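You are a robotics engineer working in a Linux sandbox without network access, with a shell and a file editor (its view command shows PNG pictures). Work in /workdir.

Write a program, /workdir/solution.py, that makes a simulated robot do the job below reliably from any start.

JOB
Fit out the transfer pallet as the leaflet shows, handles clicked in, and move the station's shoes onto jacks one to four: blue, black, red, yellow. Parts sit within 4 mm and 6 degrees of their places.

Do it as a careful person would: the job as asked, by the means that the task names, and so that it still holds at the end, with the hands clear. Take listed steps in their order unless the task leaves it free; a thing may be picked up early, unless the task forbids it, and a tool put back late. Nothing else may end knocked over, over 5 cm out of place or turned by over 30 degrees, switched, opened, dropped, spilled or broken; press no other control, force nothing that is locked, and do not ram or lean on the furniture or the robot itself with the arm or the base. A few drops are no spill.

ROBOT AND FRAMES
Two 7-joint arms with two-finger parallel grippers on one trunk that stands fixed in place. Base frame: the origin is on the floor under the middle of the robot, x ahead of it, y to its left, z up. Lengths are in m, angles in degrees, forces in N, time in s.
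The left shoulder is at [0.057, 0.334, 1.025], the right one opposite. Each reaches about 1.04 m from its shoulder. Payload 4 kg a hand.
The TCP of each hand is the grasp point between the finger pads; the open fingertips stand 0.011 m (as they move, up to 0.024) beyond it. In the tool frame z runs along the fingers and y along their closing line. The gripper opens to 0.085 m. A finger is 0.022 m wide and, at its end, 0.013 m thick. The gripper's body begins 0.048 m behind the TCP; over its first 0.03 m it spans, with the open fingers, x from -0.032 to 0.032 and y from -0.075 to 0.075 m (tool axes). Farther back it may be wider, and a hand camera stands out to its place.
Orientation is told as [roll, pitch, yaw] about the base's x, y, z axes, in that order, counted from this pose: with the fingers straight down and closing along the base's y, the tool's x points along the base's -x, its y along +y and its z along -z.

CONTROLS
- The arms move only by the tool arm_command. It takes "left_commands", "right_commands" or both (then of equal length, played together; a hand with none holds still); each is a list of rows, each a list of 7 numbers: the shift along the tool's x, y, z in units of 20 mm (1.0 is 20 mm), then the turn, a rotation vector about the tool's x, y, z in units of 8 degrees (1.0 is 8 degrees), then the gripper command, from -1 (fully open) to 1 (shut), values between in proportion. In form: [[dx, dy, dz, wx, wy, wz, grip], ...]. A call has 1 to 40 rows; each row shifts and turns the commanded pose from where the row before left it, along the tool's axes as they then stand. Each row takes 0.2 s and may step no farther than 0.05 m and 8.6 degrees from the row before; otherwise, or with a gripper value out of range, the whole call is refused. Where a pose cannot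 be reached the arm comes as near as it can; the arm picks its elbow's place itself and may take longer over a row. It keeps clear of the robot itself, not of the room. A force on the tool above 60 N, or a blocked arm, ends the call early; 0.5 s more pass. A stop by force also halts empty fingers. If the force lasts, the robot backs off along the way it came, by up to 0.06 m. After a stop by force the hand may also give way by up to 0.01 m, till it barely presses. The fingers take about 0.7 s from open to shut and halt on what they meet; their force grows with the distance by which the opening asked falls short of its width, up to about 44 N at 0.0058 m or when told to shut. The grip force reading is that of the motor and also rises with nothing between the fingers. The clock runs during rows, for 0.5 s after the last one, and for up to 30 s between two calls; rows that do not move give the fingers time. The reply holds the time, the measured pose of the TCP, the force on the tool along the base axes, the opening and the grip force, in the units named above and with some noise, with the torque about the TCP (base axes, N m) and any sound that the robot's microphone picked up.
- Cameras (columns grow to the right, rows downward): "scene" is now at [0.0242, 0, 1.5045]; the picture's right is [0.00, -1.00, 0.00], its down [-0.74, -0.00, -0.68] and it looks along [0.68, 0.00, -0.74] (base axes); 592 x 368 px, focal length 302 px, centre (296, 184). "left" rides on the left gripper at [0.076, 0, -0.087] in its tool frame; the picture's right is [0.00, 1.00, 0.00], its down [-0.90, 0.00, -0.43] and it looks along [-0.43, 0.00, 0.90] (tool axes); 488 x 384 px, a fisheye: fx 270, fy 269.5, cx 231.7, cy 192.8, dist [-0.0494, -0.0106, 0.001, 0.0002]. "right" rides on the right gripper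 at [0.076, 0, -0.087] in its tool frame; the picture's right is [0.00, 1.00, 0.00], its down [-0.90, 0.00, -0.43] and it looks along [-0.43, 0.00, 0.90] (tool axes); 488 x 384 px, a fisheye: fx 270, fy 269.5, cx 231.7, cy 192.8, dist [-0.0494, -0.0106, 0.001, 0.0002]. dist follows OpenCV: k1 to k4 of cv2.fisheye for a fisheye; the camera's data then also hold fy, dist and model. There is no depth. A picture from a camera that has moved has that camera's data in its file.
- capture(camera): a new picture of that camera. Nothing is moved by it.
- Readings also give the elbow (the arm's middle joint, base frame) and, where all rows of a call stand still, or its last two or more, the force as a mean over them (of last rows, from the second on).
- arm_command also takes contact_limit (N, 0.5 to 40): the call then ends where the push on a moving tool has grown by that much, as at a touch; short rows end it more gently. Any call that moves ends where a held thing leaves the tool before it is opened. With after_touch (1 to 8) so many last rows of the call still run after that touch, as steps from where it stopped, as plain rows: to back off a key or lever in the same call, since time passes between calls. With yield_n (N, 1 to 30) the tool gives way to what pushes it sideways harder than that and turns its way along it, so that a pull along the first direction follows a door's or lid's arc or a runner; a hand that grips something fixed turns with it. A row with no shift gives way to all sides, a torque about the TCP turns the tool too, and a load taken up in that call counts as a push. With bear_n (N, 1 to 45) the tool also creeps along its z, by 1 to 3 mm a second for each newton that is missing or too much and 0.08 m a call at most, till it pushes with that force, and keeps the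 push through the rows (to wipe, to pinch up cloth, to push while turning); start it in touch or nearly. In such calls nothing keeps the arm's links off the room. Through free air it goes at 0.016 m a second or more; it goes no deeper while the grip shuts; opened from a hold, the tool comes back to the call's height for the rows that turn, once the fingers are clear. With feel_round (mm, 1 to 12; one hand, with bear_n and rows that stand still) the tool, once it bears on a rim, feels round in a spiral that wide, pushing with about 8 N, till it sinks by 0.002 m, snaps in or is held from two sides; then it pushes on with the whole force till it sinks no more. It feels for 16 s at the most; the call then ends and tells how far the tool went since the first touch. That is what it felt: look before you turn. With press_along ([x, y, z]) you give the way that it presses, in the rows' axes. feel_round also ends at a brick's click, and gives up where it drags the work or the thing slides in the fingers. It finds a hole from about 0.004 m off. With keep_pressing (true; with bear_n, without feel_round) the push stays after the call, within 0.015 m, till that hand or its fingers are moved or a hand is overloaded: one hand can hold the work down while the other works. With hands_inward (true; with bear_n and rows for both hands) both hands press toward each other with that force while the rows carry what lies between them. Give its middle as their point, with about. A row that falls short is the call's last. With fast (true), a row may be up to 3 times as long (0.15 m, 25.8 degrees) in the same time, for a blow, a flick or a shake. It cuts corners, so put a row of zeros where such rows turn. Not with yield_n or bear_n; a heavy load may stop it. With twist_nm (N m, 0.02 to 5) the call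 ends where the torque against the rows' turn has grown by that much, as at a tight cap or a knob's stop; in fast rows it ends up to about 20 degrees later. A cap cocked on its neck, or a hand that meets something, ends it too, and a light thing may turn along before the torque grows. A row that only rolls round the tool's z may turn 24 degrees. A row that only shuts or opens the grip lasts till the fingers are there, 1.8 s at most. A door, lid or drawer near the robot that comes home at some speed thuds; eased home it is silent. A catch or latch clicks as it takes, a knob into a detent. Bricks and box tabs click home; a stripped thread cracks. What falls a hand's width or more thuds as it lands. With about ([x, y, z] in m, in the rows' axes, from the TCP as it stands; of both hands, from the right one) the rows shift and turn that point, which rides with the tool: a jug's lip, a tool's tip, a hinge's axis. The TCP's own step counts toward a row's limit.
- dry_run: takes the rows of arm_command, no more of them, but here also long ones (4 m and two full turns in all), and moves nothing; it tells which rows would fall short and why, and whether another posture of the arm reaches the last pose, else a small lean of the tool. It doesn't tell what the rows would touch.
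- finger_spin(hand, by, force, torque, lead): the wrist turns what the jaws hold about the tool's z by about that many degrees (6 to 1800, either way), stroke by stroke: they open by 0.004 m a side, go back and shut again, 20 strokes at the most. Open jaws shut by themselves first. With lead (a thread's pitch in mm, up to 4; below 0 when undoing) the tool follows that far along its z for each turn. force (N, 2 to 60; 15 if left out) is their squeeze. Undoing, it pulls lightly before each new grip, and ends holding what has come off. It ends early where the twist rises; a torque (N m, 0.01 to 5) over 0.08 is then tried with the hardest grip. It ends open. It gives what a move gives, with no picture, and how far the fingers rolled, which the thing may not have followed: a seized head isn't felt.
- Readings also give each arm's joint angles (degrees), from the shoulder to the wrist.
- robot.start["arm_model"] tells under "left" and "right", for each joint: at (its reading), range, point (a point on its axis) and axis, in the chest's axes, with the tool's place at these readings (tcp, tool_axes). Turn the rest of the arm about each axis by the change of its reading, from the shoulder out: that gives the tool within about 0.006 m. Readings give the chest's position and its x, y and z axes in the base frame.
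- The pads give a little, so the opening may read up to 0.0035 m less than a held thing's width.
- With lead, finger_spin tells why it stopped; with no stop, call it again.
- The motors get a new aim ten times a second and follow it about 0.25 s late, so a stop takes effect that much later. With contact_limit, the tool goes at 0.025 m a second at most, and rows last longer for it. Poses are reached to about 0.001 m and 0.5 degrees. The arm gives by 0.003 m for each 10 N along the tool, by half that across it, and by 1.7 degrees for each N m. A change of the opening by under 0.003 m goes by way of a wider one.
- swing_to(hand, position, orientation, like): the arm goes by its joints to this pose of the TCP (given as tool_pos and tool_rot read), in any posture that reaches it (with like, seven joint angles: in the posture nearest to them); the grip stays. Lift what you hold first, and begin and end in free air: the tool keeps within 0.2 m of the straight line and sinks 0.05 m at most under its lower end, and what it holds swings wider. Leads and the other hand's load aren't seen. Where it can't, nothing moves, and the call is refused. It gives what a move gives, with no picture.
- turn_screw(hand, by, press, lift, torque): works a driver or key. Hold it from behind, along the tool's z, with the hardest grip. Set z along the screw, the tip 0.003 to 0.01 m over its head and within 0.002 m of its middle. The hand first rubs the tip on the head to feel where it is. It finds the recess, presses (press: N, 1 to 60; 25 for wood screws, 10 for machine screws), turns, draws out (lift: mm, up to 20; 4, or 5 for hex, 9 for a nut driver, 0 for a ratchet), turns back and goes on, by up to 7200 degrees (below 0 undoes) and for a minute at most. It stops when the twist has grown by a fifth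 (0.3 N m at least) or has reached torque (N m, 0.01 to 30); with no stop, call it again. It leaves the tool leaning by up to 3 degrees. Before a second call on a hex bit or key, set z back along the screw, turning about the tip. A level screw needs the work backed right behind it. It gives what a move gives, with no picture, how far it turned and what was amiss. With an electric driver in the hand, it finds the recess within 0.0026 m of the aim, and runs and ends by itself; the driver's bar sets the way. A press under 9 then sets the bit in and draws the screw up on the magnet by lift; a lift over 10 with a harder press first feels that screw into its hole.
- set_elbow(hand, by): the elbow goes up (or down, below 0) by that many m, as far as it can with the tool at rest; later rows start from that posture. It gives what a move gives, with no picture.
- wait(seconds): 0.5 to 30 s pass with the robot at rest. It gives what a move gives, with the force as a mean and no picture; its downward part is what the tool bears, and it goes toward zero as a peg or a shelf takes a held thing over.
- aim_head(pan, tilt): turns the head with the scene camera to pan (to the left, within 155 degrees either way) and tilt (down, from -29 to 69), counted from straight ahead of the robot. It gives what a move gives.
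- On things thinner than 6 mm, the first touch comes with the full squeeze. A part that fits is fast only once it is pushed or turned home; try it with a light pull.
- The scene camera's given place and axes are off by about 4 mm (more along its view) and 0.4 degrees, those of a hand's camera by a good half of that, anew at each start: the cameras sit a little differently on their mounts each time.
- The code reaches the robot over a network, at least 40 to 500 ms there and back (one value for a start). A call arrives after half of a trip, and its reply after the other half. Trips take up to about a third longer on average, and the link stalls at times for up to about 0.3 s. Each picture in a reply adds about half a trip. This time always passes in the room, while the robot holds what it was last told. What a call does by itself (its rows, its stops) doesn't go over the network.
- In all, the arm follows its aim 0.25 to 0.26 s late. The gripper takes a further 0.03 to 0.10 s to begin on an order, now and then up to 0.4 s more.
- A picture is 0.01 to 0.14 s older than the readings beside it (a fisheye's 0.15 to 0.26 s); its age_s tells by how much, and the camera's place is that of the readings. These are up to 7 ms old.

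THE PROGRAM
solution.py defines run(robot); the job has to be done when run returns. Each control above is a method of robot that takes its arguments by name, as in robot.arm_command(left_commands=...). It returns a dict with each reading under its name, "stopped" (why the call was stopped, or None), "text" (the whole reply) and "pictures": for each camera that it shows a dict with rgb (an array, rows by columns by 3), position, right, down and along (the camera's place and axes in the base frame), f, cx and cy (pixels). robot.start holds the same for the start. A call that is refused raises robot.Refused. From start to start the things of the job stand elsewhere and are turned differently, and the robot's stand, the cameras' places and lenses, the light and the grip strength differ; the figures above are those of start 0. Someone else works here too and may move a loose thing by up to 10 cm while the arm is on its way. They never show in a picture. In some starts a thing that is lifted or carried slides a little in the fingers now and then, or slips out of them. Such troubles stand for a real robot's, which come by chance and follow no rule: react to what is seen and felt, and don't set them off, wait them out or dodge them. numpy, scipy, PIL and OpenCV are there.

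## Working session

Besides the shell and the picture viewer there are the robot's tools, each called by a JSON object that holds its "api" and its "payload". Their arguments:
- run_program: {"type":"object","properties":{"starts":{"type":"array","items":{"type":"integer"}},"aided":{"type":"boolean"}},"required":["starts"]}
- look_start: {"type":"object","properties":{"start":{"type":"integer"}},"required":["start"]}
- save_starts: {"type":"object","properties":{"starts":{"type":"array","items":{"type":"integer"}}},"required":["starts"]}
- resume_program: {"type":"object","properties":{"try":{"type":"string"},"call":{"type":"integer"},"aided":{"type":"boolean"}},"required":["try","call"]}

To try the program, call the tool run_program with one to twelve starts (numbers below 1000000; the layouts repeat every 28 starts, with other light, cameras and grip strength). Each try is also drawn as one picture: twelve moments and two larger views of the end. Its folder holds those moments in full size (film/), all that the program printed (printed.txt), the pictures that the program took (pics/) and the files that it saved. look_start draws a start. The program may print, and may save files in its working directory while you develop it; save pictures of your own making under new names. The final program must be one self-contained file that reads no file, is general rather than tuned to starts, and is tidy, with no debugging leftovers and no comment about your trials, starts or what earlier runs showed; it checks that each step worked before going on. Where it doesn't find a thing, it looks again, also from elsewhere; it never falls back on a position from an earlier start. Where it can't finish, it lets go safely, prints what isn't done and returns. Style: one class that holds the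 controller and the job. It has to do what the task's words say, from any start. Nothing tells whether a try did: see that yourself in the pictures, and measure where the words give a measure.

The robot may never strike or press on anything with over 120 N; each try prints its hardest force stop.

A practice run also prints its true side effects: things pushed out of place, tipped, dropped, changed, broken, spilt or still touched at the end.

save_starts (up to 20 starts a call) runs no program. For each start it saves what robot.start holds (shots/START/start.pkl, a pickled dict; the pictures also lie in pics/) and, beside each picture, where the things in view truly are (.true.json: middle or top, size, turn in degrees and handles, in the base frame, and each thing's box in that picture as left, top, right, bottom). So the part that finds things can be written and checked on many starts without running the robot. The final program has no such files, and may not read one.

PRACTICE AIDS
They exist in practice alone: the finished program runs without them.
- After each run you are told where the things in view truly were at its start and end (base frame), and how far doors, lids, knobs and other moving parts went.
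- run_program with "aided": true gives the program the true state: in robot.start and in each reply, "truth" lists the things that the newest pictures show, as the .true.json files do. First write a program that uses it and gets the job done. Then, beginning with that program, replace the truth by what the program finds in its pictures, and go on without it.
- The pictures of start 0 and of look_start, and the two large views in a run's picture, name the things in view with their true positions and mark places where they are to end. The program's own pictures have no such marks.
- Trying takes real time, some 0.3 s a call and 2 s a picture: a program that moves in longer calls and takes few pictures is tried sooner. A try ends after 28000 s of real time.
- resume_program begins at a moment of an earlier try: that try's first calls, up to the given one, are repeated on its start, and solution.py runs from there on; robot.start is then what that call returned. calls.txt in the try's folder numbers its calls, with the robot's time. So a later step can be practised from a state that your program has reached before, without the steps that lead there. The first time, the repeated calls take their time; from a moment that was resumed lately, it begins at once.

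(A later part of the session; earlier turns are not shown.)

```bash
cd /workdir; cat src/50_job.py
```

```text
# ---------------------------------------------------------------- the job

PLACES = [(name, pose(np.multiply(point, MM))) for name, point in (
    *(('handle', (0, y, -SOCKET_DEPTH)) for y in (HANDLE_Y, -HANDLE_Y)),
    *(('post', (POST_X, y, -SOCKET_DEPTH)) for y in BAYS),
    *(('rest', (REST_X, y, -SOCKET_DEPTH)) for y in BAYS),
    *((colour, (POST_X, y, PLATE_TOP - SOCKET_DEPTH)) for colour, y in zip(SHOE_ORDER, BAYS)))]
JACKS = [pose(np.multiply((POST_X, y, PLATE_TOP - STATION_SINK), MM)) for y in BAYS]
FIXTURES = {'station': (STATION_HEIGHT, -0.1, 0.1), 'rack': (RACK_HEIGHT, -0.26, -0.1),
            'leaflet': (0, 0.1, 0.34)}      # height of the origin (mm), range of x from the pallet's (m)
STANCES = {'post': [np.eye(3)], 'rest': [np.eye(3)], 'handle': [turn('x', 88), turn('x', -88)],
           'shoe': [turn('YX', 5, 78), turn('YX', 5, -78), turn('x', 180)]}     # how parts can be left on the bench
HALF_TURN = pose(rotation=turn('z', 180))
MOST_MOVES, MOST_SEARCHES, MOST_PRESSES, MOST_SETBACKS = 14, 4, 2, 30


def kind_of(name):
    return 'shoe' if name in SHOE_ORDER else name


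def seats(name, frame):
    """The poses in which a part fills a place."""
    return [frame] if name in SHOE_ORDER else [frame, frame @ HALF_TURN]


def sits(part, frame, distance=0.004, degrees=6):
    """Whether a part's middle and axes are those of a place."""
    middle = pose(part.shape.middle)
    return part.frame is not None and alike(np.array(seats(part.name, frame)) @ middle, part.frame @ middle, distance, degrees).any()


def missing(part, seen, bar=STILL):
    """Whether a part matches too poorly to be there; each false alarm about it lowers the bar."""
    return seen.match < bar - 0.1 * part.alarms


def cheapest(plans):
    return min(plans, key=lambda plan: plan.cost, default=SimpleNamespace(cost=np.inf))


class Job:
    """The controller and the job. A step that goes wrong raises RuntimeError; the next step starts from what is then known."""

    def __init__(self, robot):
        self.robot, self.reply = robot, robot.start
        self.aim = {hand: self.measured(hand) for hand in HANDS}
        self.opening = dict.fromkeys(HANDS, WIDEST)
        self.gains = {camera: np.ones(3, np.float32) for camera in (*HANDS, 'scene')}
        self.mounts = {camera: pose() for camera in self.gains}
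        self.fixtures, self.bench, self.inland = {}, BENCH_HEIGHT, None
        self.parts = [SimpleNamespace(name=name, kind=kind_of(name), shape=shape_of(name), frame=None, last=None, hunch=None, hand=None,
                                      grip=None, hold=None, seeming=None, bar=0.0, unsure=False, width=0.0, clicked=False, errand=None,
                                      moves=0, misses=0, presses=0, pushes=0, searches=0, alarms=0, shunned=[]) for name, _ in PLACES]
        self.phantoms = []
        self.pictures, self.setbacks, self.chance = 0, 0, np.random.default_rng(0)

    def run(self):
        checked = False
        for _ in range(200):
            try:
                if self.inland is None:
                    self.survey()
                elif self.step():
                    checked = False
                elif checked:
                    break
                else:
                    self.check()
                    checked = True
            except (RuntimeError, self.robot.Refused) as setback:
                print('Setback:', setback)
                self.setbacks += 1
                if self.setbacks > (3 if self.inland is None else MOST_SETBACKS):
                    break
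        self.finish()

    def step(self):
        """Does the next thing that there is to do; False if there is none."""
        held = [part for part in self.parts if part.hand]
        lost = [part for part in self.parts if part.frame is None and part.searches < MOST_SEARCHES]
        unclicked = [part for part, (name, place) in product(self.parts, PLACES) if part.name == name == 'handle' and not part.clicked
                     and part.presses < MOST_PRESSES and sits(part, self.on_pallet(place), 0.009, 8)]
        if held:
            self.deliver(held[0])
        elif lost:
            self.search(lost[0])
        elif unclicked:
            self.press(unclicked[0])
        elif pairs := self.next_pairs():
            self.fetch(*self.choose(pairs))
        else:
            return False
        return True

    def finish(self):
        for hand in HANDS:
            try:
                if part := self.load(hand):
                    self.abandon(part)
                self.travel(hand, home(hand))
            except (RuntimeError, self.robot.Refused) as setback:
                print('Setback:', setback)
        undone = [f'{name} at {frame[1, 3] / MM:.0f} mm from the middle' for name, frame in PLACES
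                  if self.inland is None or not self.filler(name, frame)]
        print('Not done: ' + '; '.join(undone) if undone else 'The pallet is fitted out.')

    # ------------------------------------------------------------ what goes where

    def on_pallet(self, frame):
        return self.fixtures['pallet'].frame @ frame

    def filler(self, name, place):
        """The part that fills a place on the pallet."""
        return next((part for part in self.parts if part.name == name and not part.hand and sits(part, self.on_pallet(place))
                     and (name != 'handle' or part.clicked or part.presses >= MOST_PRESSES)), None)

    def is_placed(self, part):
        return any(self.filler(name, place) is part for name, place in PLACES if name == part.name)

    def loose_parts(self):
        return [part for part in self.parts if part.frame is not None and not self.is_placed(part)]

    def strayed(self, part):
        """Whether a part lies or stands on the pallet."""
        return (np.abs(carry(inverse(self.on_pallet(pose())) @ part.frame, part.shape.middle)[:2]) < (0.1, 0.22)).all()

    def next_pairs(self):
        """Parts and places of the leaflet's first step that is not done, paired from left to right."""
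        for name in dict.fromkeys(name for name, _ in PLACES):
            places = [place for own, place in PLACES if own == name and not self.filler(own, place)]
            parts = [part for part in self.loose_parts() if part.name == name and (part.moves < MOST_MOVES or part.hand)]
            if name in SHOE_ORDER:
                places = [place for place in places if all(self.filler(own, under) for own, under in PLACES
                                                           if own in ('post', 'rest') and under[1, 3] == place[1, 3])]
            if parts and places:
                return list(zip(sorted(parts, key=lambda part: -(part.last if part.hand else part.frame)[1, 3]), places))
        return []

    def goals(self, part, place):
        depth = (18 if part.kind == 'shoe' else SOCKET_DEPTH) * MM
        return [SimpleNamespace(frame=self.on_pallet(seat), local=seat, base='pallet', depth=depth) for seat in seats(part.name, place)]

    def in_the_way(self, part, place):
        """Loose parts that lie where this one is to go, or else shoes that leave the hands no room there."""
        seat = self.on_pallet(place)
        column = cKDTree(np.concatenate([carry(shifted(seat, UP * up), part.shape.skin) for up in (0, 0.02, 0.04)]))
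        loose = [other for other in self.loose_parts() if other is not part and column.query(carry(other.frame, other.shape.skin))[0].min() < 0.004]
        shoes = [other for other in self.parts if other.kind == 'shoe' != part.kind and self.is_placed(other) and abs(other.frame[1, 3] - seat[1, 3]) < 0.1]
        return loose or (shoes if shoes and np.isinf(self.leaving(part, self.goals(part, place), self.obstacles(part))).all() else [])

    def choose(self, pairs):
        """The part to fetch next and its plan: one of this step or, if none can go, one that keeps them from going."""
        plans = []
        for part, place in [pair for pair in pairs if self.strayed(pair[0])] or pairs:
            part = next((other for other in self.in_the_way(part, place) if other.name == part.name and other.moves < MOST_MOVES), part)
            plans.append(cheapest([] if self.in_the_way(part, place) else [self.plan(part, self.goals(part, place))]))
            plans[-1].part, plans[-1].place = part, place
            if plans[-1].cost < DETOUR:
                break
        best = cheapest(plans)
        part, place = best.part, best.place
        if best.cost > 3 * DETOUR:
            spots = np.array([part.frame[:3, 3], self.on_pallet(place)[:3, 3]])
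            blocking = self.in_the_way(part, place)
            near = [other for other in self.loose_parts() if other is not part and np.linalg.norm(other.frame[:3, 3] - spots, axis=1).min() < 0.16]
            for other in blocking or sorted(near, key=lambda other: other.frame[2, 2]):
                worth = DETOUR * (3 if other.frame[2, 2] > 0.9999 else 1.5)
                if other.moves < MOST_MOVES and (blocking or self.plan(part, self.goals(part, place), other).cost < best.cost - worth):
                    aside = self.plan(other, [], clear_of=spots)
                    if blocking or aside.cost < max(best.cost, LAST_RESORT):
                        other.errand = ([], spots)
                        return other, aside
        part.errand = (self.goals(part, place), None)
        return part, best

    # ------------------------------------------------------------ planning

    def things(self, *without):
        return [thing for thing in (*self.fixtures.values(), *self.parts)
                if thing.frame is not None and not any(thing is other for other in without)]

    def obstacles(self, *without):
        points = np.concatenate([carry(thing.frame, thing.shape.skin) for thing in self.things(*without)])
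        return points[points[:, 2] > self.bench + MM].astype(np.float32)

    def whim(self, size=None):
        """Random costs that grow with the setbacks since the last success, so that what fails is not simply repeated."""
        return self.chance.uniform(0, np.clip(1.5 * (self.setbacks - 1), 0, 6), size)

    def prices(self, part, catalog):
        """What each grip costs in each hand; those that have failed cost more."""
        prices = catalog.costs + self.whim((2, len(catalog.costs)))
        for hand, frame, price in part.shunned:
            prices[HANDS.index(hand)] += price * alike(catalog.frames, frame)
        return prices

    def leaving(self, part, goals, obstacles):
        """What it costs each hand to leave a part at a goal with each grip."""
        return np.min([rate(grips_of(part.kind), goal.frame, obstacles, self.bench, release=True)[0] for goal in goals], axis=0)

    def meeting_spots(self, part):
        """A part in all attitudes between the arms."""
        return pose((self.fixtures['pallet'].frame[0, 3] - 0.11, 0, self.bench + 0.16), ATTITUDES) @ pose(-part.shape.middle)

    def plan(self, part, goals, ignored=None, clear_of=None):
        """The cheapest first leg of a part's way to a goal: there at once, to a place to take it up anew, or to the other hand.
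        Failing all that, any grip that lifts it."""
        obstacles, catalog = self.obstacles(part, ignored), grips_of(part.kind)
        prices, spots = self.prices(part, catalog), self.meeting_spots(part)
        if part.hand:
            actual = inverse(part.hold)
            grips = SimpleNamespace(frames=(part.grip if alike(actual, part.grip, 0.004, 4) else actual)[None], widths=np.array([part.width]), margin=0.001)
            costs, openings = np.where(np.array(HANDS) == part.hand, 0, np.inf)[:, None], [0.0]
        else:
            grips = catalog
            costs, openings = rate(catalog, part.frame, obstacles, self.bench)
            costs += prices

        def grip(chosen, k, opening):
            return SimpleNamespace(frame=chosen.frames[k], width=chosen.widths[k], opening=opening)

        def tipping(frames):        # a part that has swung in the fingers swings on when it is tipped
            swung = ramp(apart(actual, part.grip)[1], 8, 25) if part.hand else 0
            return swung * np.degrees(np.arccos((frames[..., 2, :3] @ part.frame[2, :3]).clip(-1, 1))) / 5

        def carried(target, afterwards):
            there, releases = rate(grips, target.frame, obstacles, self.bench, np.isfinite(costs), True)
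            side, k = np.unravel_index((costs + there).argmin(), costs.shape)
            return SimpleNamespace(cost=(costs + there)[side, k] + tipping(target.frame) + afterwards + self.whim(), hand=HANDS[side],
                                   grip=grip(grips, k, openings[k]), target=target, release=releases[k], taking=None)

        best = cheapest([carried(goal, 0) for goal in goals])
        if best.cost > DETOUR + 1 and np.isfinite(costs).any():
            finishing = self.leaving(part, goals, obstacles) if goals else 0 * prices
            onward = prices + (finishing if goals else np.inf)
            parks = [(park, prices + rate(catalog, park.frame, obstacles, self.bench)[0]) for park in self.parks(part, obstacles, clear_of)]
            for further in (False, True):
                for side, hand in enumerate(HANDS if further else ()):
                    handy = np.min([prices + 2, *(there for _, there in parks)], axis=0)
                    for cost, k, _, _ in meetings(hand, spots, 0, catalog, handy[side], catalog, onward[1 - side]):
                        finishing[side, k] = min(finishing[side, k], cost)
                    onward = np.minimum(onward, prices + finishing)
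                for park, there in parks:
                    afterwards = DETOUR + park.price + min((there + finishing).min(), LAST_RESORT + 10 * abs(park.frame[1, 3]))
                    best, onward = cheapest([best, carried(park, afterwards)]), np.minimum(onward, there + afterwards)
                for side, hand in enumerate(HANDS):
                    if costs[side].min() + HAND_OVER + onward[1 - side].min() < best.cost:
                        for cost, k, taken, spot in meetings(hand, spots, tipping(spots), grips, costs[side], catalog, onward[1 - side]):
                            taking = grip(catalog, taken, min(catalog.widths[taken] + SLACKS[0][0], WIDEST))
                            best = cheapest([best, SimpleNamespace(cost=costs[side, k] + cost + self.whim(), hand=hand,
                                                                   grip=grip(grips, k, openings[k]), target=spot, taking=taking)])
                if best.cost < 5 * DETOUR or not goals:
                    break
        if best.cost > LAST_RESORT and not part.hand:
            rough = grips_of(part.kind, True)
            costs, openings = rate(rough, part.frame, obstacles, self.bench)
            costs += self.prices(part, rough)
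            side, k = np.unravel_index(costs.argmin(), costs.shape)
            best = cheapest([best, SimpleNamespace(cost=costs[side, k] + 2 * LAST_RESORT, hand=HANDS[side], grip=grip(rough, k, openings[k]))])
        return best

    def parks(self, part, obstacles, clear_of):
        """Where a part can wait: a shoe on a free jack of the station, any part on a free spot of the bench, or where it was."""
        def nuisance(points):
            return 0 if clear_of is None else 20 * ramp(np.linalg.norm((points[..., None, :] - clear_of)[..., :2], axis=-1).min(axis=-1), 0.2, 0.08)

        tree = cKDTree(obstacles)
        resting = part.last if part.hand else part.frame
        returning = part.hand and resting[2, 2] > 0.9999 and clear_of is None
        parks = [SimpleNamespace(frame=resting, base=None, depth=0.018, price=LAST_RESORT)] if returning else []
        for jack in JACKS if part.kind == 'shoe' else ():
            frame = self.fixtures['station'].frame @ jack
            if not any(sits(other, frame, 0.05, 180) for other in self.parts if not other.hand) and (clear_of is None or apart(frame, resting)[0] > 0.02):
                parks.append(SimpleNamespace(frame=frame, local=jack, base='station', depth=0.018, price=0.4 * nuisance(carry(frame, part.shape.middle))))
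        if part.kind in ('shoe', 'handle') and resting[2, 2] > 0.9 and (clear_of is None or parks):
            return parks
        stance = max(STANCES[part.kind], key=lambda rotation: rotation[2] @ resting[2, :3])
        spots = PLAN[::2, ::4][self.inland[::2, ::4] > 0.04] + UP * self.bench
        prices = 2 * ramp(self.inland[plan_cells(spots)], 0.13, 0.04) + 2 * ramp(tree.query(spots + UP * 0.09, distance_upper_bound=0.1)[0], 0.1, 0.03)
        prices += nuisance(spots)
        ranks = prices + 4 * np.abs(spots[:, 1]) + 8 * ramp(spots[:, 0], 0.65, 1.0)
        outline, chosen = part.shape.probes - part.shape.middle, []
        for k in np.argsort(ranks)[:1500]:
            if len(chosen) < 4 and all(np.linalg.norm(spots[k] - spot) > 0.06 for spot in chosen):
                turns = turn('z', np.arange(0, 180, 45) * (2 if part.kind == 'shoe' else 1)) @ stance
                frames = pose(spots[k] - UP * ((part.shape.vertices - part.shape.middle) @ stance[2]).min(), turns)
                free = tree.query(carry(frames, outline), distance_upper_bound=0.02)[0].min(axis=1) > 0.012
                price = prices[k] + (0 if part.kind in ('post', 'rest') else DETOUR)
                parks += [SimpleNamespace(frame=frame @ pose(-part.shape.middle), base=None, depth=0.0, price=price) for frame in frames[free]]
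                chosen += [spots[k]] * bool(free.any())
        return parks

    def way_out(self, part):
        """The best push along the start of a free slide that takes a part to where it can be gripped, or at least has more room."""
        points, obstacles = carry(part.frame, part.shape.probes), self.obstacles(part)
        ways = turn('z', range(0, 360, 15))[:, None, :, 0] * np.arange(0, 0.305, 0.01)[:, None]
        walls = cKDTree(obstacles[obstacles[:, 2] > points[:, 2].min() + 0.004])
        gaps = walls.query(points + ways[:, :, None], distance_upper_bound=0.03)[0].clip(0, 0.03)
        rubbing, inland = (gaps < 0.004).sum(axis=2), self.inland[plan_cells(points.mean(axis=0) + ways)]
        free = np.minimum.accumulate((rubbing < rubbing[0, 0] + 8) & (inland >= min(inland[0, 0], 0.07)), axis=1)
        ways, gaps = (values[:, 3::3][free[:, 3::3]] for values in (ways, gaps.mean(axis=2)))
        catalog, lengths = grips_of(part.kind), np.linalg.norm(ways, axis=1)
        costs, pushes = 25 * lengths - 200 * gaps + self.whim(len(ways)) + self.chance.uniform(0, part.pushes, len(ways)), []
        gripping = {k: min((rate(catalog, shifted(part.frame, ways[k]), obstacles, self.bench)[0] + catalog.costs).min(), 15) for k in np.argsort(costs)[:50]}
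        for k in sorted(gripping, key=lambda k: costs[k] + gripping[k]):
            if len(pushes) < 6 and all(unit(ways[k]) @ unit(push.way) < 0.9 for push in pushes):
                push = self.pushing(part, ways[k] * min(1, 0.09 / lengths[k]))
                push.cost, push.frees = push.cost + costs[k] + gripping[k], gripping[k] < 15
                pushes.append(push)
        return cheapest(pushes)

    def pushing(self, part, way):
        """Where the shut fingertips best stand to push a part along a level way: low, and in line with its middle."""
        points, facing = carry(part.frame, part.shape.skin), part.shape.skin_normals @ part.frame[:3, :3].T @ unit(way)
        aside = np.abs(np.cross(points - points.mean(axis=0), unit(way))[:, 2]) / part.shape.radius
        behind = np.flatnonzero((facing < -0.4) & (aside < 0.6))
        behind = behind[thinned(points[behind], 20)]
        tips = points[behind] - 0.022 * unit(way) - 0.006 * UP
        tips[:, 2] = tips[:, 2].clip(self.bench + 0.005)
        best = self.poking(part, tips, 6 * aside[behind] + 2 * (1 + facing[behind]) + 20 * (tips[:, 2] - points[:, 2].min()), way)
        best.way = way + 0.01 * unit(way)
        return best

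    def poking(self, part, points, prices, way):
        """The best hand and pose to bring the shut fingertips to one of some points and on along a way."""
        rotations = pointing(*np.meshgrid((5, 15, 25, 35, 45), range(-90, 91, 30), range(-135, 136, 45))).reshape(-1, 3, 3)
        tools = backed(pose(points[:, None], rotations), fingertip(0)).reshape(-1, 4, 4)
        costs = np.repeat(prices, len(rotations)) + 5 * (1 + tools[:, 2, 2]) + self.whim(len(tools))
        costs = costs + [np.maximum(strain(hand, tools), strain(hand, shifted(tools, way))) for hand in HANDS]
        obstacles, best = self.obstacles(part), cheapest([])
        obstacles = obstacles[np.linalg.norm(obstacles - part.frame[:3, 3], axis=1) < 0.4]
        own, stops = carry(part.frame, part.shape.skin), np.linspace((0, 0, 0), way, 1 + int(np.linalg.norm(way) / 0.02))
        for side, k in zip(*np.unravel_index(np.argsort(costs, axis=None)[:4000], costs.shape)):
            if costs[side, k] >= best.cost:
                break
            if room(tools[k, None], [0], own)[0] > 0.002 and (gap := room(shifted(tools[k], stops), np.zeros(len(stops)), obstacles).min()):
                best = cheapest([best, SimpleNamespace(cost=costs[side, k] + 4 * ramp(gap, 0.012, 0) ** 2, hand=HANDS[side], tool=tools[k])])
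        return best
```

```bash
cd /workdir; sed -n 1,330p src/55_job.py
```

```text
    # ------------------------------------------------------------ moving

    def measured(self, hand):
        return pose(self.reply[hand + '_tool_pos'], turn('xyz', *self.reply[hand + '_tool_rot']) @ FINGERS_DOWN)

    def width(self, hand):
        return self.reply[hand + '_gripper_width']

    def force(self, hand):
        return np.array(self.reply[hand + '_wrist_force'])

    def load(self, hand):
        return next((part for part in self.parts if part.hand == hand), None)

    def set_aim(self, hand, tool):
        self.aim[hand] = tool
        if part := self.load(hand):
            part.frame = tool @ part.hold

    def take(self, reply):
        self.reply = reply
        self.listen(reply)

    def listen(self, reply):
        """A snap or a pop comes from the handle that is nearest to a hand."""
        snap, pop = reply['text'].rfind('snap'), reply['text'].rfind('pop')
        handles = [part for part in self.parts if part.kind == 'handle' and part.frame is not None]
        if snap != pop and handles:
            handle = min(handles, key=lambda part: min(apart(part.frame, tool)[0] for tool in self.aim.values()))
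            handle.clicked, handle.presses = snap > pop, 0

    def pause(self):
        self.take(self.robot.wait(seconds=0.5))

    def send(self, hand, poses, **limits):
        """Takes a hand through poses that lie a row apart; False if it was stopped on the way."""
        for first in range(0, len(poses), 40):
            chunk = poses[first:first + 40]
            steps = inverse(np.r_[self.aim[hand][None], chunk[:-1]]) @ chunk
            rows = np.c_[steps[:, :3, 3] / 0.02, np.degrees(spin_of(steps[:, :3, :3])) / 8,
                         np.full(len(chunk), 1 - 2 * self.opening[hand] / WIDEST)]
            self.take(self.robot.arm_command(**{hand + '_commands': rows.tolist()}, **limits))
            astray = self.reply['stopped'] or 'out of reach' in self.reply['text']
            self.set_aim(hand, self.measured(hand) if astray else chunk[-1])
            self.feel_load(hand)
            if astray:
                return False
        return True

    def feel_load(self, hand):
        part = self.load(hand)
        if part and self.width(hand) < 0.35 * part.width:
            self.lose(part)
            raise RuntimeError(f'the {part.name} has left the {hand} hand')

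    def glide(self, hand, goal, stride=0.02, **limits):
        return self.send(hand, sweep(self.aim[hand], goal, stride=stride), **limits)

    def set_opening(self, hand, opening):
        if opening != self.opening[hand]:
            self.opening[hand] = opening
            self.send(hand, np.array([self.aim[hand]] * 2))

    def relief(self, hand):
        """How high a hand and its load have to pass over each cell of the plan."""
        heights = np.zeros(PLAN.shape[:2], np.float32)
        if self.inland is not None:
            other = OTHER[hand]
            points = np.r_[self.obstacles(self.load(hand)), carry(self.aim[other], hand_shape(85).skin)]
            blind = not self.load(hand) or any(part.frame is None for part in self.parts)
            heights[self.inland > -0.03] = self.bench + (0.11 if blind else 0.005)
            np.maximum.at(heights, plan_cells(points), points[:, 2])
        return cv2.dilate(heights, cv2.getStructuringElement(cv2.MORPH_ELLIPSE, (9, 9))) + 0.022

    def body(self, hand):
        """Points on a hand and on what it holds, in the tool frame."""
        part, skin = self.load(hand), hand_shape(round(self.width(hand) / MM)).skin
        return np.r_[skin, carry(part.hold, part.shape.probes)] if part else skin

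    def headroom(self, hand, tools):
        """By how much each tool pose has to be raised to pass over all that is under the hand and its load."""
        points = carry(tools, self.body(hand))
        return (self.relief(hand)[plan_cells(points)] - points[..., 2]).max(axis=-1).clip(0)

    def travel(self, hand, goal):
        """Up, over all that stands between, and down to a pose."""
        for attempt in range(3):
            if alike(self.aim[hand], goal, 0.004, 2):
                return
            joints = self.reply[hand + '_joint angles']
            if attempt or joints[1] < 0 or abs(joints[2]) > 75 and not self.load(hand):
                self.unwind(hand)
            twist, stride = SIDE[hand] * self.reply[hand + '_joint angles'][6], 0.025 if self.load(hand) else 0.035
            path = np.r_[self.aim[hand][None], course(hand, self.aim[hand], goal, twist, stride)]
            needed = maximum_filter(path[:, 2, 3] + self.headroom(hand, path), 3, mode='nearest')
            path[:, 2, 3] = np.minimum(np.maximum.accumulate(needed), np.maximum.accumulate(needed[::-1])[::-1])
            self.send(hand, through(self.aim[hand], *(within_reach(hand, tool) for tool in path), goal, stride=stride))
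        if not alike(self.aim[hand], goal, 0.008, 4):
            raise RuntimeError(f'the {hand} hand did not get where it was sent')

    def unwind(self, hand):
        """Lifts a hand clear and brings its arm back to the posture with the elbow up."""
        self.glide(hand, within_reach(hand, shifted(self.aim[hand], UP * self.headroom(hand, shifted(self.aim[hand], -UP * 0.06)))))
        tool = self.aim[hand]
        _, roll, bend, twist = posture(hand, tool)
        like = [-SIDE[hand] * bearing(hand, backed(tool, WRIST)[:3, 3]), 35, 0, 80, SIDE[hand] * roll, bend, SIDE[hand] * twist]
        try:
            self.take(self.robot.swing_to(hand=hand, position=tool[:3, 3].tolist(), like=np.array(like).tolist(),
                                          orientation=Rotation.from_matrix(tool[:3, :3] @ FINGERS_DOWN).as_euler('xyz', degrees=True).tolist()))
        except self.robot.Refused:
            self.take(self.robot.set_elbow(hand=hand, by=0.3))
        self.set_aim(hand, self.measured(hand))
        self.feel_load(hand)

    def call_on(self, hand):
        """Gets the other arm out of this one's way."""
        self.travel(OTHER[hand], home(OTHER[hand]))

    def back_off(self, hand, distance=APPROACH):
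        self.glide(hand, backed(self.aim[hand], distance), stride=0.01)

    def relax(self, hand, idle):
        """Gives way to what pushes a hand sideways."""
        for _ in range(2):
            self.pause()
            push = (self.force(hand) - idle) * (1, 1, 0)
            if np.linalg.norm(push) < 2.5:
                break
            self.glide(hand, shifted(self.aim[hand], np.clip(0.25 * MM * push, -0.003, 0.003)))

    # ------------------------------------------------------------ seeing

    def look(self, camera):
        self.pause()
        reply = self.robot.capture(camera=camera)
        self.listen(reply)
        picture = reply['pictures'][camera]
        self.pictures += 1
        view = develop(picture, self.gains[camera])
        self.gains[camera], view.camera = view.gain, camera
        frame = pose(picture['position'], Rotation.from_matrix(np.c_[picture['right'], picture['down'], picture['along']]).as_matrix())
        if camera in HANDS:
            tool = frame @ inverse(CAMERA)
            self.set_aim(camera, pose((tool + self.measured(camera))[:3, 3] / 2, tool[:3, :3]))
            self.feel_load(camera)
            frame = self.aim[camera] @ CAMERA
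        view.frame, view.hands = frame @ self.mounts[camera], []
        for hand, tool in self.aim.items():
            elbow = np.array(self.reply[hand + '_elbow'])
            view.hands += [(hand_shape(round(self.width(hand) / MM)), tool), limb(shoulder(hand), elbow), limb(elbow, backed(tool, WRIST)[:3, 3])]
        return expect(view, self.things())

    def render(self, views, *without):
        return [expect(view, self.things(*without)) for view in views]

    def look_from(self, hand, tools):
        views = []
        for tool in tools:
            self.travel(hand, tool)
            self.set_opening(hand, WIDEST)
            views.append(self.look(hand))
        return views

    def look_round(self, hand, point, count=3):
        self.call_on(hand)
        return self.look_from(hand, unlike(hand, vantages(hand, point, 0.24, self.bench + 0.15, self.pictures)[:130], count))

    def tour(self):
        """Pictures of all that the arms can reach, from the head and from both hands; each tour takes them a little differently."""
        for hand in HANDS:
            self.travel(hand, home(hand))
        views = [self.look('scene')]
        for hand, sideways in (('left', (0.47, 0.15)), ('right', (-0.5, -0.15))):
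            points = [(0.59, sideways[0], 0), (0.78, 0.85 * sideways[0], 0), (0.78, 0.7 * sideways[1], 0), (0.59, sideways[1], 0)]
            points = points + UP * (self.bench + 0.02) + np.random.default_rng(self.pictures).uniform(-0.03, 0.03, (4, 3)) * (0.5, 1, 0)
            self.call_on(hand)
            views += self.look_from(hand, [looking_at(point, pointing(tilt), 0.33) for point, tilt in zip(points, (20, 32, 32, 20))])
        return views

    def survey(self):
        """Finds the pallet, calibrates the cameras on it, then finds all else."""
        views = self.tour()
        pallet = find_fixture(views, 'pallet', self.bench + PALLET_HEIGHT * MM, 0.55, 0.95)
        if pallet.quality < 0.35:
            raise RuntimeError('the pallet is not in the pictures')
        for hand in HANDS[::-1]:
            views += self.look_round(hand, carry(pallet.frame, (0, 0.07 * SIDE[hand] + 0.07, 0)), 4)
        frame, errors = calibrate(views, shape_of('pallet'), pallet.frame)
        for camera, error in errors.items():
            self.mounts[camera] = self.mounts[camera] @ error
        for view in views:
            view.frame = view.frame @ errors[view.camera]
        self.settle_in(views, frame)

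    def settle_in(self, views, frame):
        self.fixtures = {'pallet': SimpleNamespace(shape=shape_of('pallet'), frame=frame)}
        x, self.bench = frame[0, 3], frame[2, 3] - PALLET_HEIGHT * MM
        self.inland = bench_map(views, self.bench)
        for kinds in (['shoe'], TELLTALES):
            for name, (height, nearest, farthest) in FIXTURES.items():
                wide = self.render(views[:9], self.fixtures.get(name))
                found = find_fixture(wide, name, self.bench + height * MM, x + nearest, x + farthest)
                self.fixtures[name] = SimpleNamespace(shape=shape_of(name), frame=found.frame)
            self.locate(views, kinds)
        self.refit(views, 'station', leeway(5, 5, 1, 0.01, 0.01, 2))

    def refit(self, views, name, errors):
        """Fits a fixture anew, and looks for it if it does not show where it was; what stands in the pallet goes with it."""
        fixture = self.fixtures[name]
        seen = judged(views, fixture.shape, *fit(self.render(views, fixture), fixture.shape, fixture.frame, errors, reaches=(6, 4, 3, 2, 2)))
        if seen.agreeing < 0.3 and seen.covered > 0.1:
            x, _, height = fixture.frame[:3, 3]
            seen = find_fixture(self.render([*views, self.look('scene')], fixture), name, height, x - 0.12, x + 0.12)
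        if seen.agreeing > 0.35:
            before = fixture.frame
            for part in [self.filler(*place) for place in PLACES if name == 'pallet']:
                if part:
                    part.frame = seen.frame @ inverse(before) @ part.frame
            fixture.frame = seen.frame
            if not alike(before, seen.frame, 0.015, 5):
                raise RuntimeError(f'the {name} has moved')

    def lose(self, part):
        if part.hand:
            part.last = shifted(part.frame, UP * (self.bench - part.frame[2, 3]))
        elif part.frame is not None:
            part.last = part.frame
        part.frame, part.hand, part.hunch = None, None, part.last

    def review(self, views, *without):
        """Checks the resting parts that show well, shoes first. One that has moved a little is placed anew; one that is gone
        counts as lost, unless a lost shoe may be hiding it."""
        self.render(views)
        for part in self.things(*self.fixtures.values(), *without)[::-1]:
            close = [view for view in views if np.linalg.norm(view.frame[:3, 3] - part.frame[:3, 3]) < 0.42]
            shoes = self.shoes_over(part)
            if not close or part.hand or resemblance(close, part.shape, part.frame)[1] < 0.4 or any(map(self.is_placed, shoes)):
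                continue
            stays = judged(close, part.shape, *fit(self.render(close, part), part.shape, part.frame, leeway(*[0.15] * 6), reaches=(3, 2)))
            if stays.match < PLAIN:
                seen = polish(close, part.shape, part.frame) if len(close) > 2 else judged(
                    close, part.shape, *fit(close, part.shape, part.frame, leeway(2, 2, 2, 1.5, 1.5, 2), reaches=(5, 3, 2)))
                bar = STILL - 0.15 * bool(shoes)
                if len(close) > 2 and seen.match > max(stays.match + 0.1, 0.55) and not sits(part, seen.frame, 0.003, 4):
                    part.frame = self.grounded(seen.frame)
                elif missing(part, stays, bar) and (len(close) > 2 or missing(part, seen, bar)):
                    if part.kind == 'shoe' or not any(shoe.searches < 2 for shoe in self.lost('shoe')):
                        self.lose(part)
            self.render(close)

    def shoes_over(self, part):
        point = carry(part.frame, part.shape.middle)
        shoes = [other for other in self.parts if other.kind == 'shoe' != part.kind and other.frame is not None and not other.hand]
        return [shoe for shoe in shoes if np.linalg.norm((carry(shoe.frame, shoe.shape.probes) - point)[:, :2], axis=1).min() < 0.015]

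    def locate(self, views, kinds=TELLTALES):
        """Finds lost parts in the views: first where they would be expected, then wherever their colours show."""
        inside = self.inland[::2, ::2] > -0.01
        spots = PLAN[::2, ::2][inside.any(axis=1)][:, inside.any(axis=0)]
        grid = (spots[:, :, None] + UP * (self.bench + np.arange(0.006, 0.15, 0.012))[:, None]).astype(np.float32)
        for kind in kinds:
            shape, tried = shape_of('leather' if kind == 'shoe' else kind), []
            hints = [part.last for part in self.lost(kind) if part.last is not None]
            hints += [self.fixtures['station'].frame @ jack for jack in JACKS if kind == 'shoe']
            for number in range(5):
                names = [part.name for part in self.lost(kind)]
                if not names:
                    break
                self.render(views)
                paints = [paint for paint in TELLTALES[kind] if number and (paint not in SHOE_ORDER or paint in names)]
                seeds = [(paint, seed) for paint in paints for seed in clusters(views, [paint], grid, shape.radius / 0.06, len(names) + 2 * number - 2)]
                for paint, seed in seeds:
                    if all(paint != old or np.linalg.norm(seed - spot) > 0.02 for old, spot in tried) and (close := nearest_views(views, seed)):
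                        tried.append((paint, seed))
                        hints.append(find_near(close, shape, seed, paint, self.bench))
                finds = [polish(close, shape, frame) for frame in hints if (close := nearest_views(views, carry(frame, shape.middle)))]
                hints = [found.frame for found in sorted(finds, key=merit_of, reverse=True) if found.quality > 0.6 * SURE]
                hints = [frame for frame in hints if self.plausible(shape, frame) and not self.adopt(views, kind, shape, frame, SURE + 0.1 * (number < 2))]
            for part, frame in zip(self.lost(kind), hints):
                part.hunch = frame

    def lost(self, kind):
        return [part for part in self.parts if part.kind == kind and part.frame is None]

    def plausible(self, shape, frame):
        """Whether a thing could rest at a pose: on the bench or on something else, and not inside it."""
        points = carry(frame, shape.skin)
        gaps = cKDTree(self.obstacles()).query(points, distance_upper_bound=0.01)[0]
        lowest = points[:, 2].min() - self.bench
        return (self.inland[plan_cells(carry(frame, shape.middle))] > -0.015 and lowest > -0.006
                and min(lowest, gaps.min()) < 0.006 and (gaps < 0.004).mean() < 0.4)

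    def adopt(self, views, kind, shape, frame, bar):
        """Gives a find of some quality to the lost part that it looks like; on the leaflet, or where the fingers have shut on
        nothing, it has to be better."""
        lost = self.lost(kind)
        close = self.render(nearest_views(views, carry(frame, shape.middle))) if lost else []
        if not close:
            return False
        found = refine(close, shape, frame, reaches=(3, 2))
        if kind == 'shoe':
            colour = max(SHOE_ORDER, key=lambda name: resemblance(close, shape_of(name), frame, [name])[0] - 0.15 * (name == 'black'))
            lost = [part for part in lost if part.name == colour]
        on_leaflet = cKDTree(carry(self.fixtures['leaflet'].frame, shape_of('leaflet').skin)).query(carry(frame, shape.probes))[0] < 0.015
        bar += 0.15 * (on_leaflet.mean() > 0.25 or any(kind == own != 'shoe' and apart(frame, old)[0] < 0.03 for own, old in self.phantoms))
        if not lost or found.quality < bar or found.covered < 0.9:
            return False
        part = min(lost, key=lambda part: np.inf if part.last is None else apart(part.last, frame)[0])
        unmoved = part.last is not None and apart(part.last, frame)[0] < 0.004
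        part.clicked, part.alarms = part.clicked and unmoved, (part.alarms + 1) * unmoved
        part.frame, part.searches = self.grounded(found.frame), 0
        return True

    def grounded(self, frame):
        """The pose, at the exact height of the bench, a socket or a jack if it stands upright about that high."""
        floors = np.array([0, RACK_HEIGHT - SOCKET_DEPTH, PALLET_HEIGHT - SOCKET_DEPTH, STATION_HEIGHT + PLATE_TOP - STATION_SINK,
                           PALLET_HEIGHT + PLATE_TOP - SOCKET_DEPTH]) * MM
        on_rack = (np.abs(carry(inverse(self.fixtures['rack'].frame), frame[:3, 3])[:2]) < (0.025, 0.39)).all()
        drops = frame[2, 3] - self.bench - (floors[1:2] if on_rack else np.delete(floors, 1))
        drop = drops[np.abs(drops).argmin()]
        return shifted(frame, -UP * drop) if frame[2, 2] > 0.9999 and abs(drop) < 0.004 else frame

    def search(self, part):
        """Looks for a part where it was last or where something like it has shown and, if that has failed, everywhere."""
        part.searches += 1
        if part.hunch is None or part.searches % 2 == 0:
            views = self.tour()
        else:
            point = carry(part.hunch, part.shape.middle)
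            views = self.look_round('left' if point[1] > 0.03 else 'right', point, 4) + [self.look('scene')]
```

```bash
cd /workdir; sed -n 331,645p src/55_job.py
```

```text
        self.refit(views, 'pallet', leeway(2, 2, 1, 0.01, 0.01, 0.5))
        for _ in range(2):
            self.review(views)
            if any(other.frame is None for other in self.parts):
                self.locate(views)

    def check(self):
        """A last look at the pallet from several sides."""
        views = self.look_round('right', self.on_pallet(pose((0, 0, 0.04)))[:3, 3], 4)
        self.refit(views, 'pallet', leeway(2, 2, 1, 0.01, 0.01, 0.5))
        self.review(views)

    # ------------------------------------------------------------ handling

    def fetch(self, part, plan):
        part.moves += 1
        if plan.cost > 2 * LAST_RESORT:
            push = self.way_out(part)
            if np.isfinite(push.cost) and (not np.isfinite(plan.cost) or push.frees and part.pushes < 2 + part.moves / 3):
                return self.push(part, push)
        if not np.isfinite(plan.cost):
            self.lose(part)
            raise RuntimeError(f'no grip gets the {part.name} on its way')
        hand = plan.hand
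        self.call_on(hand)
        self.travel(hand, backed(part.frame @ plan.grip.frame, APPROACH))
        self.close_on(hand, part, plan.grip)
        part.last = part.frame
        self.attach(hand, part, plan.grip)
        out = part.frame[:3, 2] if part.frame[2, 2] > 0.93 else UP
        self.glide(hand, within_reach(hand, shifted(self.aim[hand], out * 0.03)), stride=0.005)
        part.clicked, part.presses = False, 0
        self.sight_load(part)

    def close_on(self, hand, part, grip):
        """From the start of the way in: looks, goes in, looks again and shuts the fingers on a part."""
        try:
            self.set_opening(hand, grip.opening)
            for arrived in (False, True):
                self.sight_part(hand, part, arrived)
                tool = part.frame @ grip.frame
                if not arrived:
                    self.glide(hand, backed(tool, APPROACH))
                if not self.glide(hand, tool, stride=0.005, contact_limit=6) and not alike(self.aim[hand], tool, 0.004, 4):
                    part.shunned.append((hand, grip.frame, 4))
                    raise RuntimeError(f'the {hand} hand met something on its way to the {part.name}')
            self.set_opening(hand, 0.0)
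            width = self.width(hand)
            if not max(0.004, grip.width - 0.010) < width < grip.width + 0.007:
                part.shunned.append((hand, grip.frame, 4))
                self.set_opening(hand, grip.opening)
                if not part.hand:
                    self.phantoms += [(part.kind, part.frame)] * (width < 0.004)
                    self.lose(part)
                raise RuntimeError(f'the {hand} hand did not shut on the {part.name}')
        except RuntimeError:
            self.back_off(hand)
            raise

    def sight_part(self, hand, part, arrived):
        """Measures a part in a picture from the hand that is to take it, and checks on what stands around it."""
        view = self.look(hand)
        fresh = not arrived and not part.hand
        if fresh:
            known = len(self.things())
            self.review([view], part)
            if len(self.things()) < known:
                raise RuntimeError(f'something near the {part.name} has moved')
        seen = (track if fresh else follow)(self.render([view], part), part.shape, part.frame, *self.doubt(part, fresh))
        if seen.covered > 0.1 and missing(part, seen, STILL if fresh else STILL - 0.17):
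            if not part.hand:
                self.lose(part)
            raise RuntimeError(f'the {part.name} is not where it was')
        middle, before, part.frame = pose(part.shape.middle), part.frame, seen.frame
        if not alike(before @ middle, part.frame @ middle, 0.008, 10):
            raise RuntimeError(f'the {part.name} has shifted')

    def doubt(self, part, fresh):
        """How far a part may be from where it is thought to be: neither higher nor tilted if it stands upright, and a shoe
        that has just been seen on a pin can only turn about that. Returns errors and their axes."""
        sideways, upright = 7 if fresh else 2.5, part.frame[2, 2] > 0.9999 and not part.hand
        if upright and part.kind == 'shoe' and not fresh:
            return leeway(0.1, 0.1, 0.01, 0.01, 0.01, sideways), part.frame
        return leeway(sideways, sideways, *[0.01 if upright else 2] * 3, sideways), None

    def attach(self, hand, part, grip):
        """Measures a part in the shut fingers before it is moved."""
        view, = self.render([self.look(hand)], part)
        seen = follow([view], part.shape, part.frame, *self.doubt(part, False))
        part.hand, part.grip, part.width, part.misses = hand, grip.frame, self.width(hand) + 0.001, 0
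        self.note_hold(part, seen.frame if seen.match > STILL - 0.1 else part.frame, view)

    def note_hold(self, part, frame, view):
        """Keeps how a part lies in the hand, and how it looks from there so that a slide will show."""
        part.frame, part.hold, part.unsure = frame, inverse(self.aim[part.hand]) @ frame, False
        part.seeming = as_seen(view, part.shape, frame)
        part.bar = min(judged([view], part.seeming, *fit([view], part.seeming, frame, leeway(*[0.1] * 6), reaches=(2,))).match - 0.15, 0.55)

    def play(self, part):
        """How a held part may have moved between the pads: mostly down, or about their closing line. Returns errors and their axes."""
        pads = backed(self.aim[part.hand], 0.01 - fingertip(part.width))
        down = np.degrees(np.arctan2(-pads[2, 0], -pads[2, 2]))
        return (leeway(2.5, 1.5, 4, 2, 9, 2) if part.kind == 'shoe' else leeway(2.5, 0.5, 4, 0.5, 5, 0.7)), pads @ pose(rotation=turn('y', down))

    def sight_load(self, part):
        """Follows a small slide of a held part in that hand's picture; after a large one its pose is unsure."""
        view, = self.render([self.look(part.hand)], part)
        seen = follow([view], part.seeming, part.frame, *self.play(part))
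        part.unsure |= seen.match < part.bar or not alike(seen.frame, part.frame, 0.012, 9)
        sagged = part.kind == 'shoe' and abs(spin_of(seen.frame[:3, :3] @ part.frame[:3, :3].T) @ self.aim[part.hand][:3, 1]) > np.radians(1.2)
        if seen.match > part.bar and (sagged or edge_shift(view, part.seeming, part.frame, seen.frame) > 2.5):
            part.frame, part.hold = seen.frame, inverse(self.aim[part.hand]) @ seen.frame
        return view

    def measure_load(self, part):
        """Measures a part that is held between the arms in pictures from both hands; False if it does not show there."""
        other = OTHER[part.hand]
        tools = vantages(other, carry(part.frame, part.shape.middle), 0.17 + 1.2 * part.shape.radius, self.bench + 0.13, self.pictures)
        clear = self.headroom(other, tools) == 0
        views = self.look_from(other, unlike(other, tools[clear & np.isfinite(reaching_over(other, tools))][:80], 2 + part.unsure))
        views = self.render(views + [self.look(part.hand)], part)
        errors, axes = self.play(part)
        errors = np.hypot(errors, leeway(1, 1, 1, 1, 1, 1))
        seen = track(views, part.shape, part.frame, errors, axes)
        if seen.match < PLAIN:
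            seen = max(seen, track(views, part.shape, part.frame, errors * (3, 1.5, 2, 3, 5, 3), axes), key=merit_of)
        self.note_hold(part, seen.frame, views[-1])
        return seen.match > STILL - 0.05

    def inspect(self, part):
        """Shows a held part to the other hand, tipping it as little as may be."""
        hand = part.hand
        tools = self.meeting_spots(part) @ inverse(part.hold)
        tool = tools[(reaching_over(hand, tools) - 10 * ATTITUDES[:, 2] @ part.frame[2, :3]).argmin()]
        self.call_on(hand)
        self.travel(hand, within_reach(hand, shifted(tool, UP * self.headroom(hand, tool))))
        return self.measure_load(part)

    def deliver(self, part):
        part.moves += 0.5
        part.shunned += [(part.hand, part.grip, 1.5)] * bool(part.unsure)
        if part.moves > MOST_MOVES + 1 or part.unsure and not self.inspect(part):
            return self.abandon(part)
        goals, clear_of = part.errand
        plan = self.plan(part, goals if part.moves < MOST_MOVES and part.misses < 2 else [], clear_of=clear_of)
        if not np.isfinite(plan.cost):
            self.abandon(part)
        elif plan.taking:
            self.hand_over(part, plan)
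        else:
            self.set_down(part, plan)

    def hand_over(self, part, plan):
        giver, taker = part.hand, OTHER[part.hand]
        self.call_on(giver)
        given, taken = plan.target @ inverse(part.hold), plan.target @ plan.taking.frame
        points = np.r_[carry(given, self.body(giver)), carry(taken, self.body(taker))]
        shifts = np.array(list(product((-0.06, -0.03, 0, 0.03), (-0.06, -0.03, 0, 0.03, 0.06), [0.0])))
        shifts[:, 2] = (self.relief(giver)[plan_cells(points + shifts[:, None])] - points[:, 2]).max(axis=1).clip(0)
        effort = sum(strain(hand, shifted(tool, shifts)).clip(0, 20) for hand, tool in ((giver, given), (taker, taken), (taker, backed(taken, APPROACH))))
        self.travel(giver, within_reach(giver, shifted(given, shifts[(effort + 15 * np.linalg.norm(shifts, axis=1)).argmin()])))
        before = part.hold
        if not self.measure_load(part):
            return self.abandon(part)
        if not alike(before @ plan.taking.frame, part.hold @ plan.taking.frame, 0.008, 8):
            return
        try:
            self.travel(taker, within_reach(taker, backed(part.frame @ plan.taking.frame, 2 * APPROACH)))
            self.glide(taker, backed(part.frame @ plan.taking.frame, APPROACH), contact_limit=8)
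            self.close_on(taker, part, plan.taking)
        except RuntimeError:
            part.shunned.append((taker, plan.taking.frame, 4))
            raise
        release = part.width + SLACKS[0][0]
        self.attach(taker, part, plan.taking)
        self.set_opening(giver, min(release, WIDEST))
        self.back_off(giver, 2 * APPROACH)
        self.call_on(taker)
        self.sight_load(part)

    def set_down(self, part, plan):
        """Brings a part over its place, lowers it till it sits, and lets go."""
        hand, target = part.hand, plan.target
        hover = UP * (target.depth + 0.018)
        self.call_on(hand)
        self.travel(hand, shifted(target.frame, hover) @ inverse(part.hold))
        for spiral in (5, 8):
            seat = self.line_up(part, target, hover)
            if not alike(inverse(part.hold), plan.grip.frame, 0.006, 4.5):
                return
            if self.insert(part, seat, target, spiral):
                break
            self.glide(hand, shifted(self.aim[hand], UP * (hover[2] - self.height_over(part, seat))), stride=0.005)
        else:
            part.misses, part.unsure = part.misses + 1, True
            part.shunned += [(hand, inverse(part.hold), 4)] * (part.misses > 1)
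            part.moves += 2 * (part.misses > 2)
            raise RuntimeError(f'the {part.name} does not go into its place')
        part.hand, part.frame, part.alarms = None, seat, 0
        if target.base == 'pallet':
            self.setbacks = 0
            for other in self.parts:
                other.moves = min(other.moves, MOST_MOVES - 4)
        self.set_opening(hand, plan.release)
        self.back_off(hand)
        self.review([self.look(hand)])

    def line_up(self, part, target, hover):
        """Measures part and place in one picture taken from over the place; returns the part's pose when it sits."""
        hand, seat = part.hand, target.frame
        for _ in range(3):
            view = self.sight_load(part)
            if part.unsure:
                raise RuntimeError(f'the {part.name} has slid in the fingers')
            if target.base:
                self.refit([view], target.base, leeway(1.5, 1.5, 0.5, 0.01, 0.01, 0.2))
                seat = self.fixtures[target.base].frame @ target.local
            goal = shifted(seat, hover) @ inverse(part.hold)
            if alike(self.aim[hand], goal, 0.008, 3):
                break
            self.glide(hand, goal, stride=0.006)
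        return seat

    def height_over(self, part, seat):
        return (self.measured(part.hand) @ part.hold)[2, 3] - seat[2, 3]

    def bear_down(self, hand, poses, force, **how):
        """Takes a hand through poses while it pushes straight down."""
        self.send(hand, poses, bear_n=force, press_along=(-UP @ self.aim[hand][:3, :3]).tolist(), **how)
        self.set_aim(hand, self.measured(hand))

    def insert(self, part, seat, target, spiral):
        """Lowers a part till it touches, feels for the hole if that is the rim, and presses it home; True if it is in."""
        hand, tool = part.hand, seat @ inverse(part.hold)
        snapping = part.kind == 'handle' and target.base

        def on_rim():
            return self.height_over(part, seat) > max(target.depth - 0.006, 0.005)

        def home():
            return part.clicked if snapping else self.height_over(part, seat) < 0.0025

        self.set_aim(hand, self.measured(hand))
        idle = self.force(hand)
        self.send(hand, through(self.aim[hand], shifted(tool, UP * (target.depth + 0.01)), shifted(tool, -UP * 0.008), stride=0.0015), contact_limit=3)
        if target.depth and on_rim():
            touch = self.height_over(part, seat)
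            self.bear_down(hand, self.aim[hand][None], 3, feel_round=spiral)
            if touch > target.depth + 0.002 and touch - self.height_over(part, seat) > 0.75 * target.depth:      # it hangs lower than it seemed
                part.frame = shifted(part.frame, UP * (target.depth - touch))
                part.hold = inverse(self.aim[hand]) @ part.frame
        for force in (6, 10) if target.depth else ():
            if not home() and not on_rim():
                self.relax(hand, idle)
                self.glide(hand, shifted(self.aim[hand], -UP * (self.height_over(part, seat) + (force + 4) * MM)), stride=0.0015, contact_limit=force)
        if part.clicked:
            return True
        if abs(self.height_over(part, seat)) > 0.004:
            self.sight_load(part)
        if part.kind == 'shoe' and target.depth and not on_rim():
            self.relax(hand, idle)
            frame = self.measured(hand) @ part.hold
            self.glide(hand, pose(frame[:3, 3], turn('z', heading(seat) - heading(frame))) @ pose(-frame[:3, 3]) @ self.aim[hand])
        return not target.depth or not part.unsure and self.height_over(part, seat) < (0.005 if part.kind in ('post', 'rest') else 0.008)

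    def abandon(self, part):
        """Lowers a part that has nowhere to go, as it is held, onto a free spot of the bench and lets go."""
        hand, middle = part.hand, carry(part.frame, part.shape.middle)
        spots = PLAN[::5, ::5][self.inland[::5, ::5] > 0.05] + UP * self.bench
        gaps = cKDTree(self.obstacles(part)).query(spots, distance_upper_bound=0.1)[0]
        prices = 4 * ramp(gaps, 0.1, 0.02) + 8 * ramp(self.inland[plan_cells(spots)], 0.16, 0.05) + np.linalg.norm(spots - middle, axis=1)
        height = middle[2] - carry(self.aim[hand], self.body(hand))[:, 2].min()
        tools = pose(spots[:, None] + UP * (height + 0.03), turn('z', range(-90, 91, 30))) @ pose(-middle) @ self.aim[hand]
        prices = (prices[:, None] + strain(hand, tools).clip(0, 20) + strain(hand, shifted(tools, UP * 0.1)).clip(0, 20)).ravel()
        best = np.argsort(prices)[:500]
        tools = tools.reshape(-1, 4, 4)[best]
        tool = tools[(prices[best] + 60 * self.headroom(hand, tools)).argmin()]
        with suppress(RuntimeError):
            self.call_on(hand)
            self.travel(hand, shifted(tool, UP * self.headroom(hand, tool)))
        lowest = carry(self.aim[hand], self.body(hand))[:, 2].min()
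        self.glide(hand, shifted(self.aim[hand], UP * (self.bench - 0.01 - lowest)), stride=0.004, contact_limit=3)
        part.last, part.hand = part.frame, None
        self.lose(part)
        self.set_opening(hand, min(part.width + SLACKS[0][0], WIDEST))
        self.back_off(hand)

    def poke(self, plan, way, force):
        """Brings the shut fingertips to a pose, goes on along a way till they push with a force, and backs off."""
        self.call_on(plan.hand)
        self.travel(plan.hand, backed(plan.tool, APPROACH))
        self.set_opening(plan.hand, 0.0)
        if self.glide(plan.hand, plan.tool, stride=0.005, contact_limit=5):
            self.glide(plan.hand, shifted(plan.tool, way), stride=0.004, contact_limit=force)
            self.glide(plan.hand, shifted(self.aim[plan.hand], -0.006 * unit(way)))
        self.back_off(plan.hand)

    def press(self, part):
        """Presses a handle that stands in its holes till it clicks."""
        part.presses += 1
        points = carry(part.frame, [(x, 0, part.shape.vertices[:, 2].max() + 0.012) for x in (0, -0.015, 0.015)])
        plan = self.poking(part, points, (0, 1, 1), np.zeros(3))
        if np.isfinite(plan.cost):
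            self.poke(plan, -UP * 0.035, 10 + 10 * part.presses)

    def push(self, part, plan):
        """Pushes a part along the bench, then looks where it has got to."""
        part.pushes += 1
        self.poke(plan, plan.way, 8)
        part.frame = shifted(part.frame, 0.7 * plan.way)
        self.lose(part)


def run(robot):
    Job(robot).run()
```

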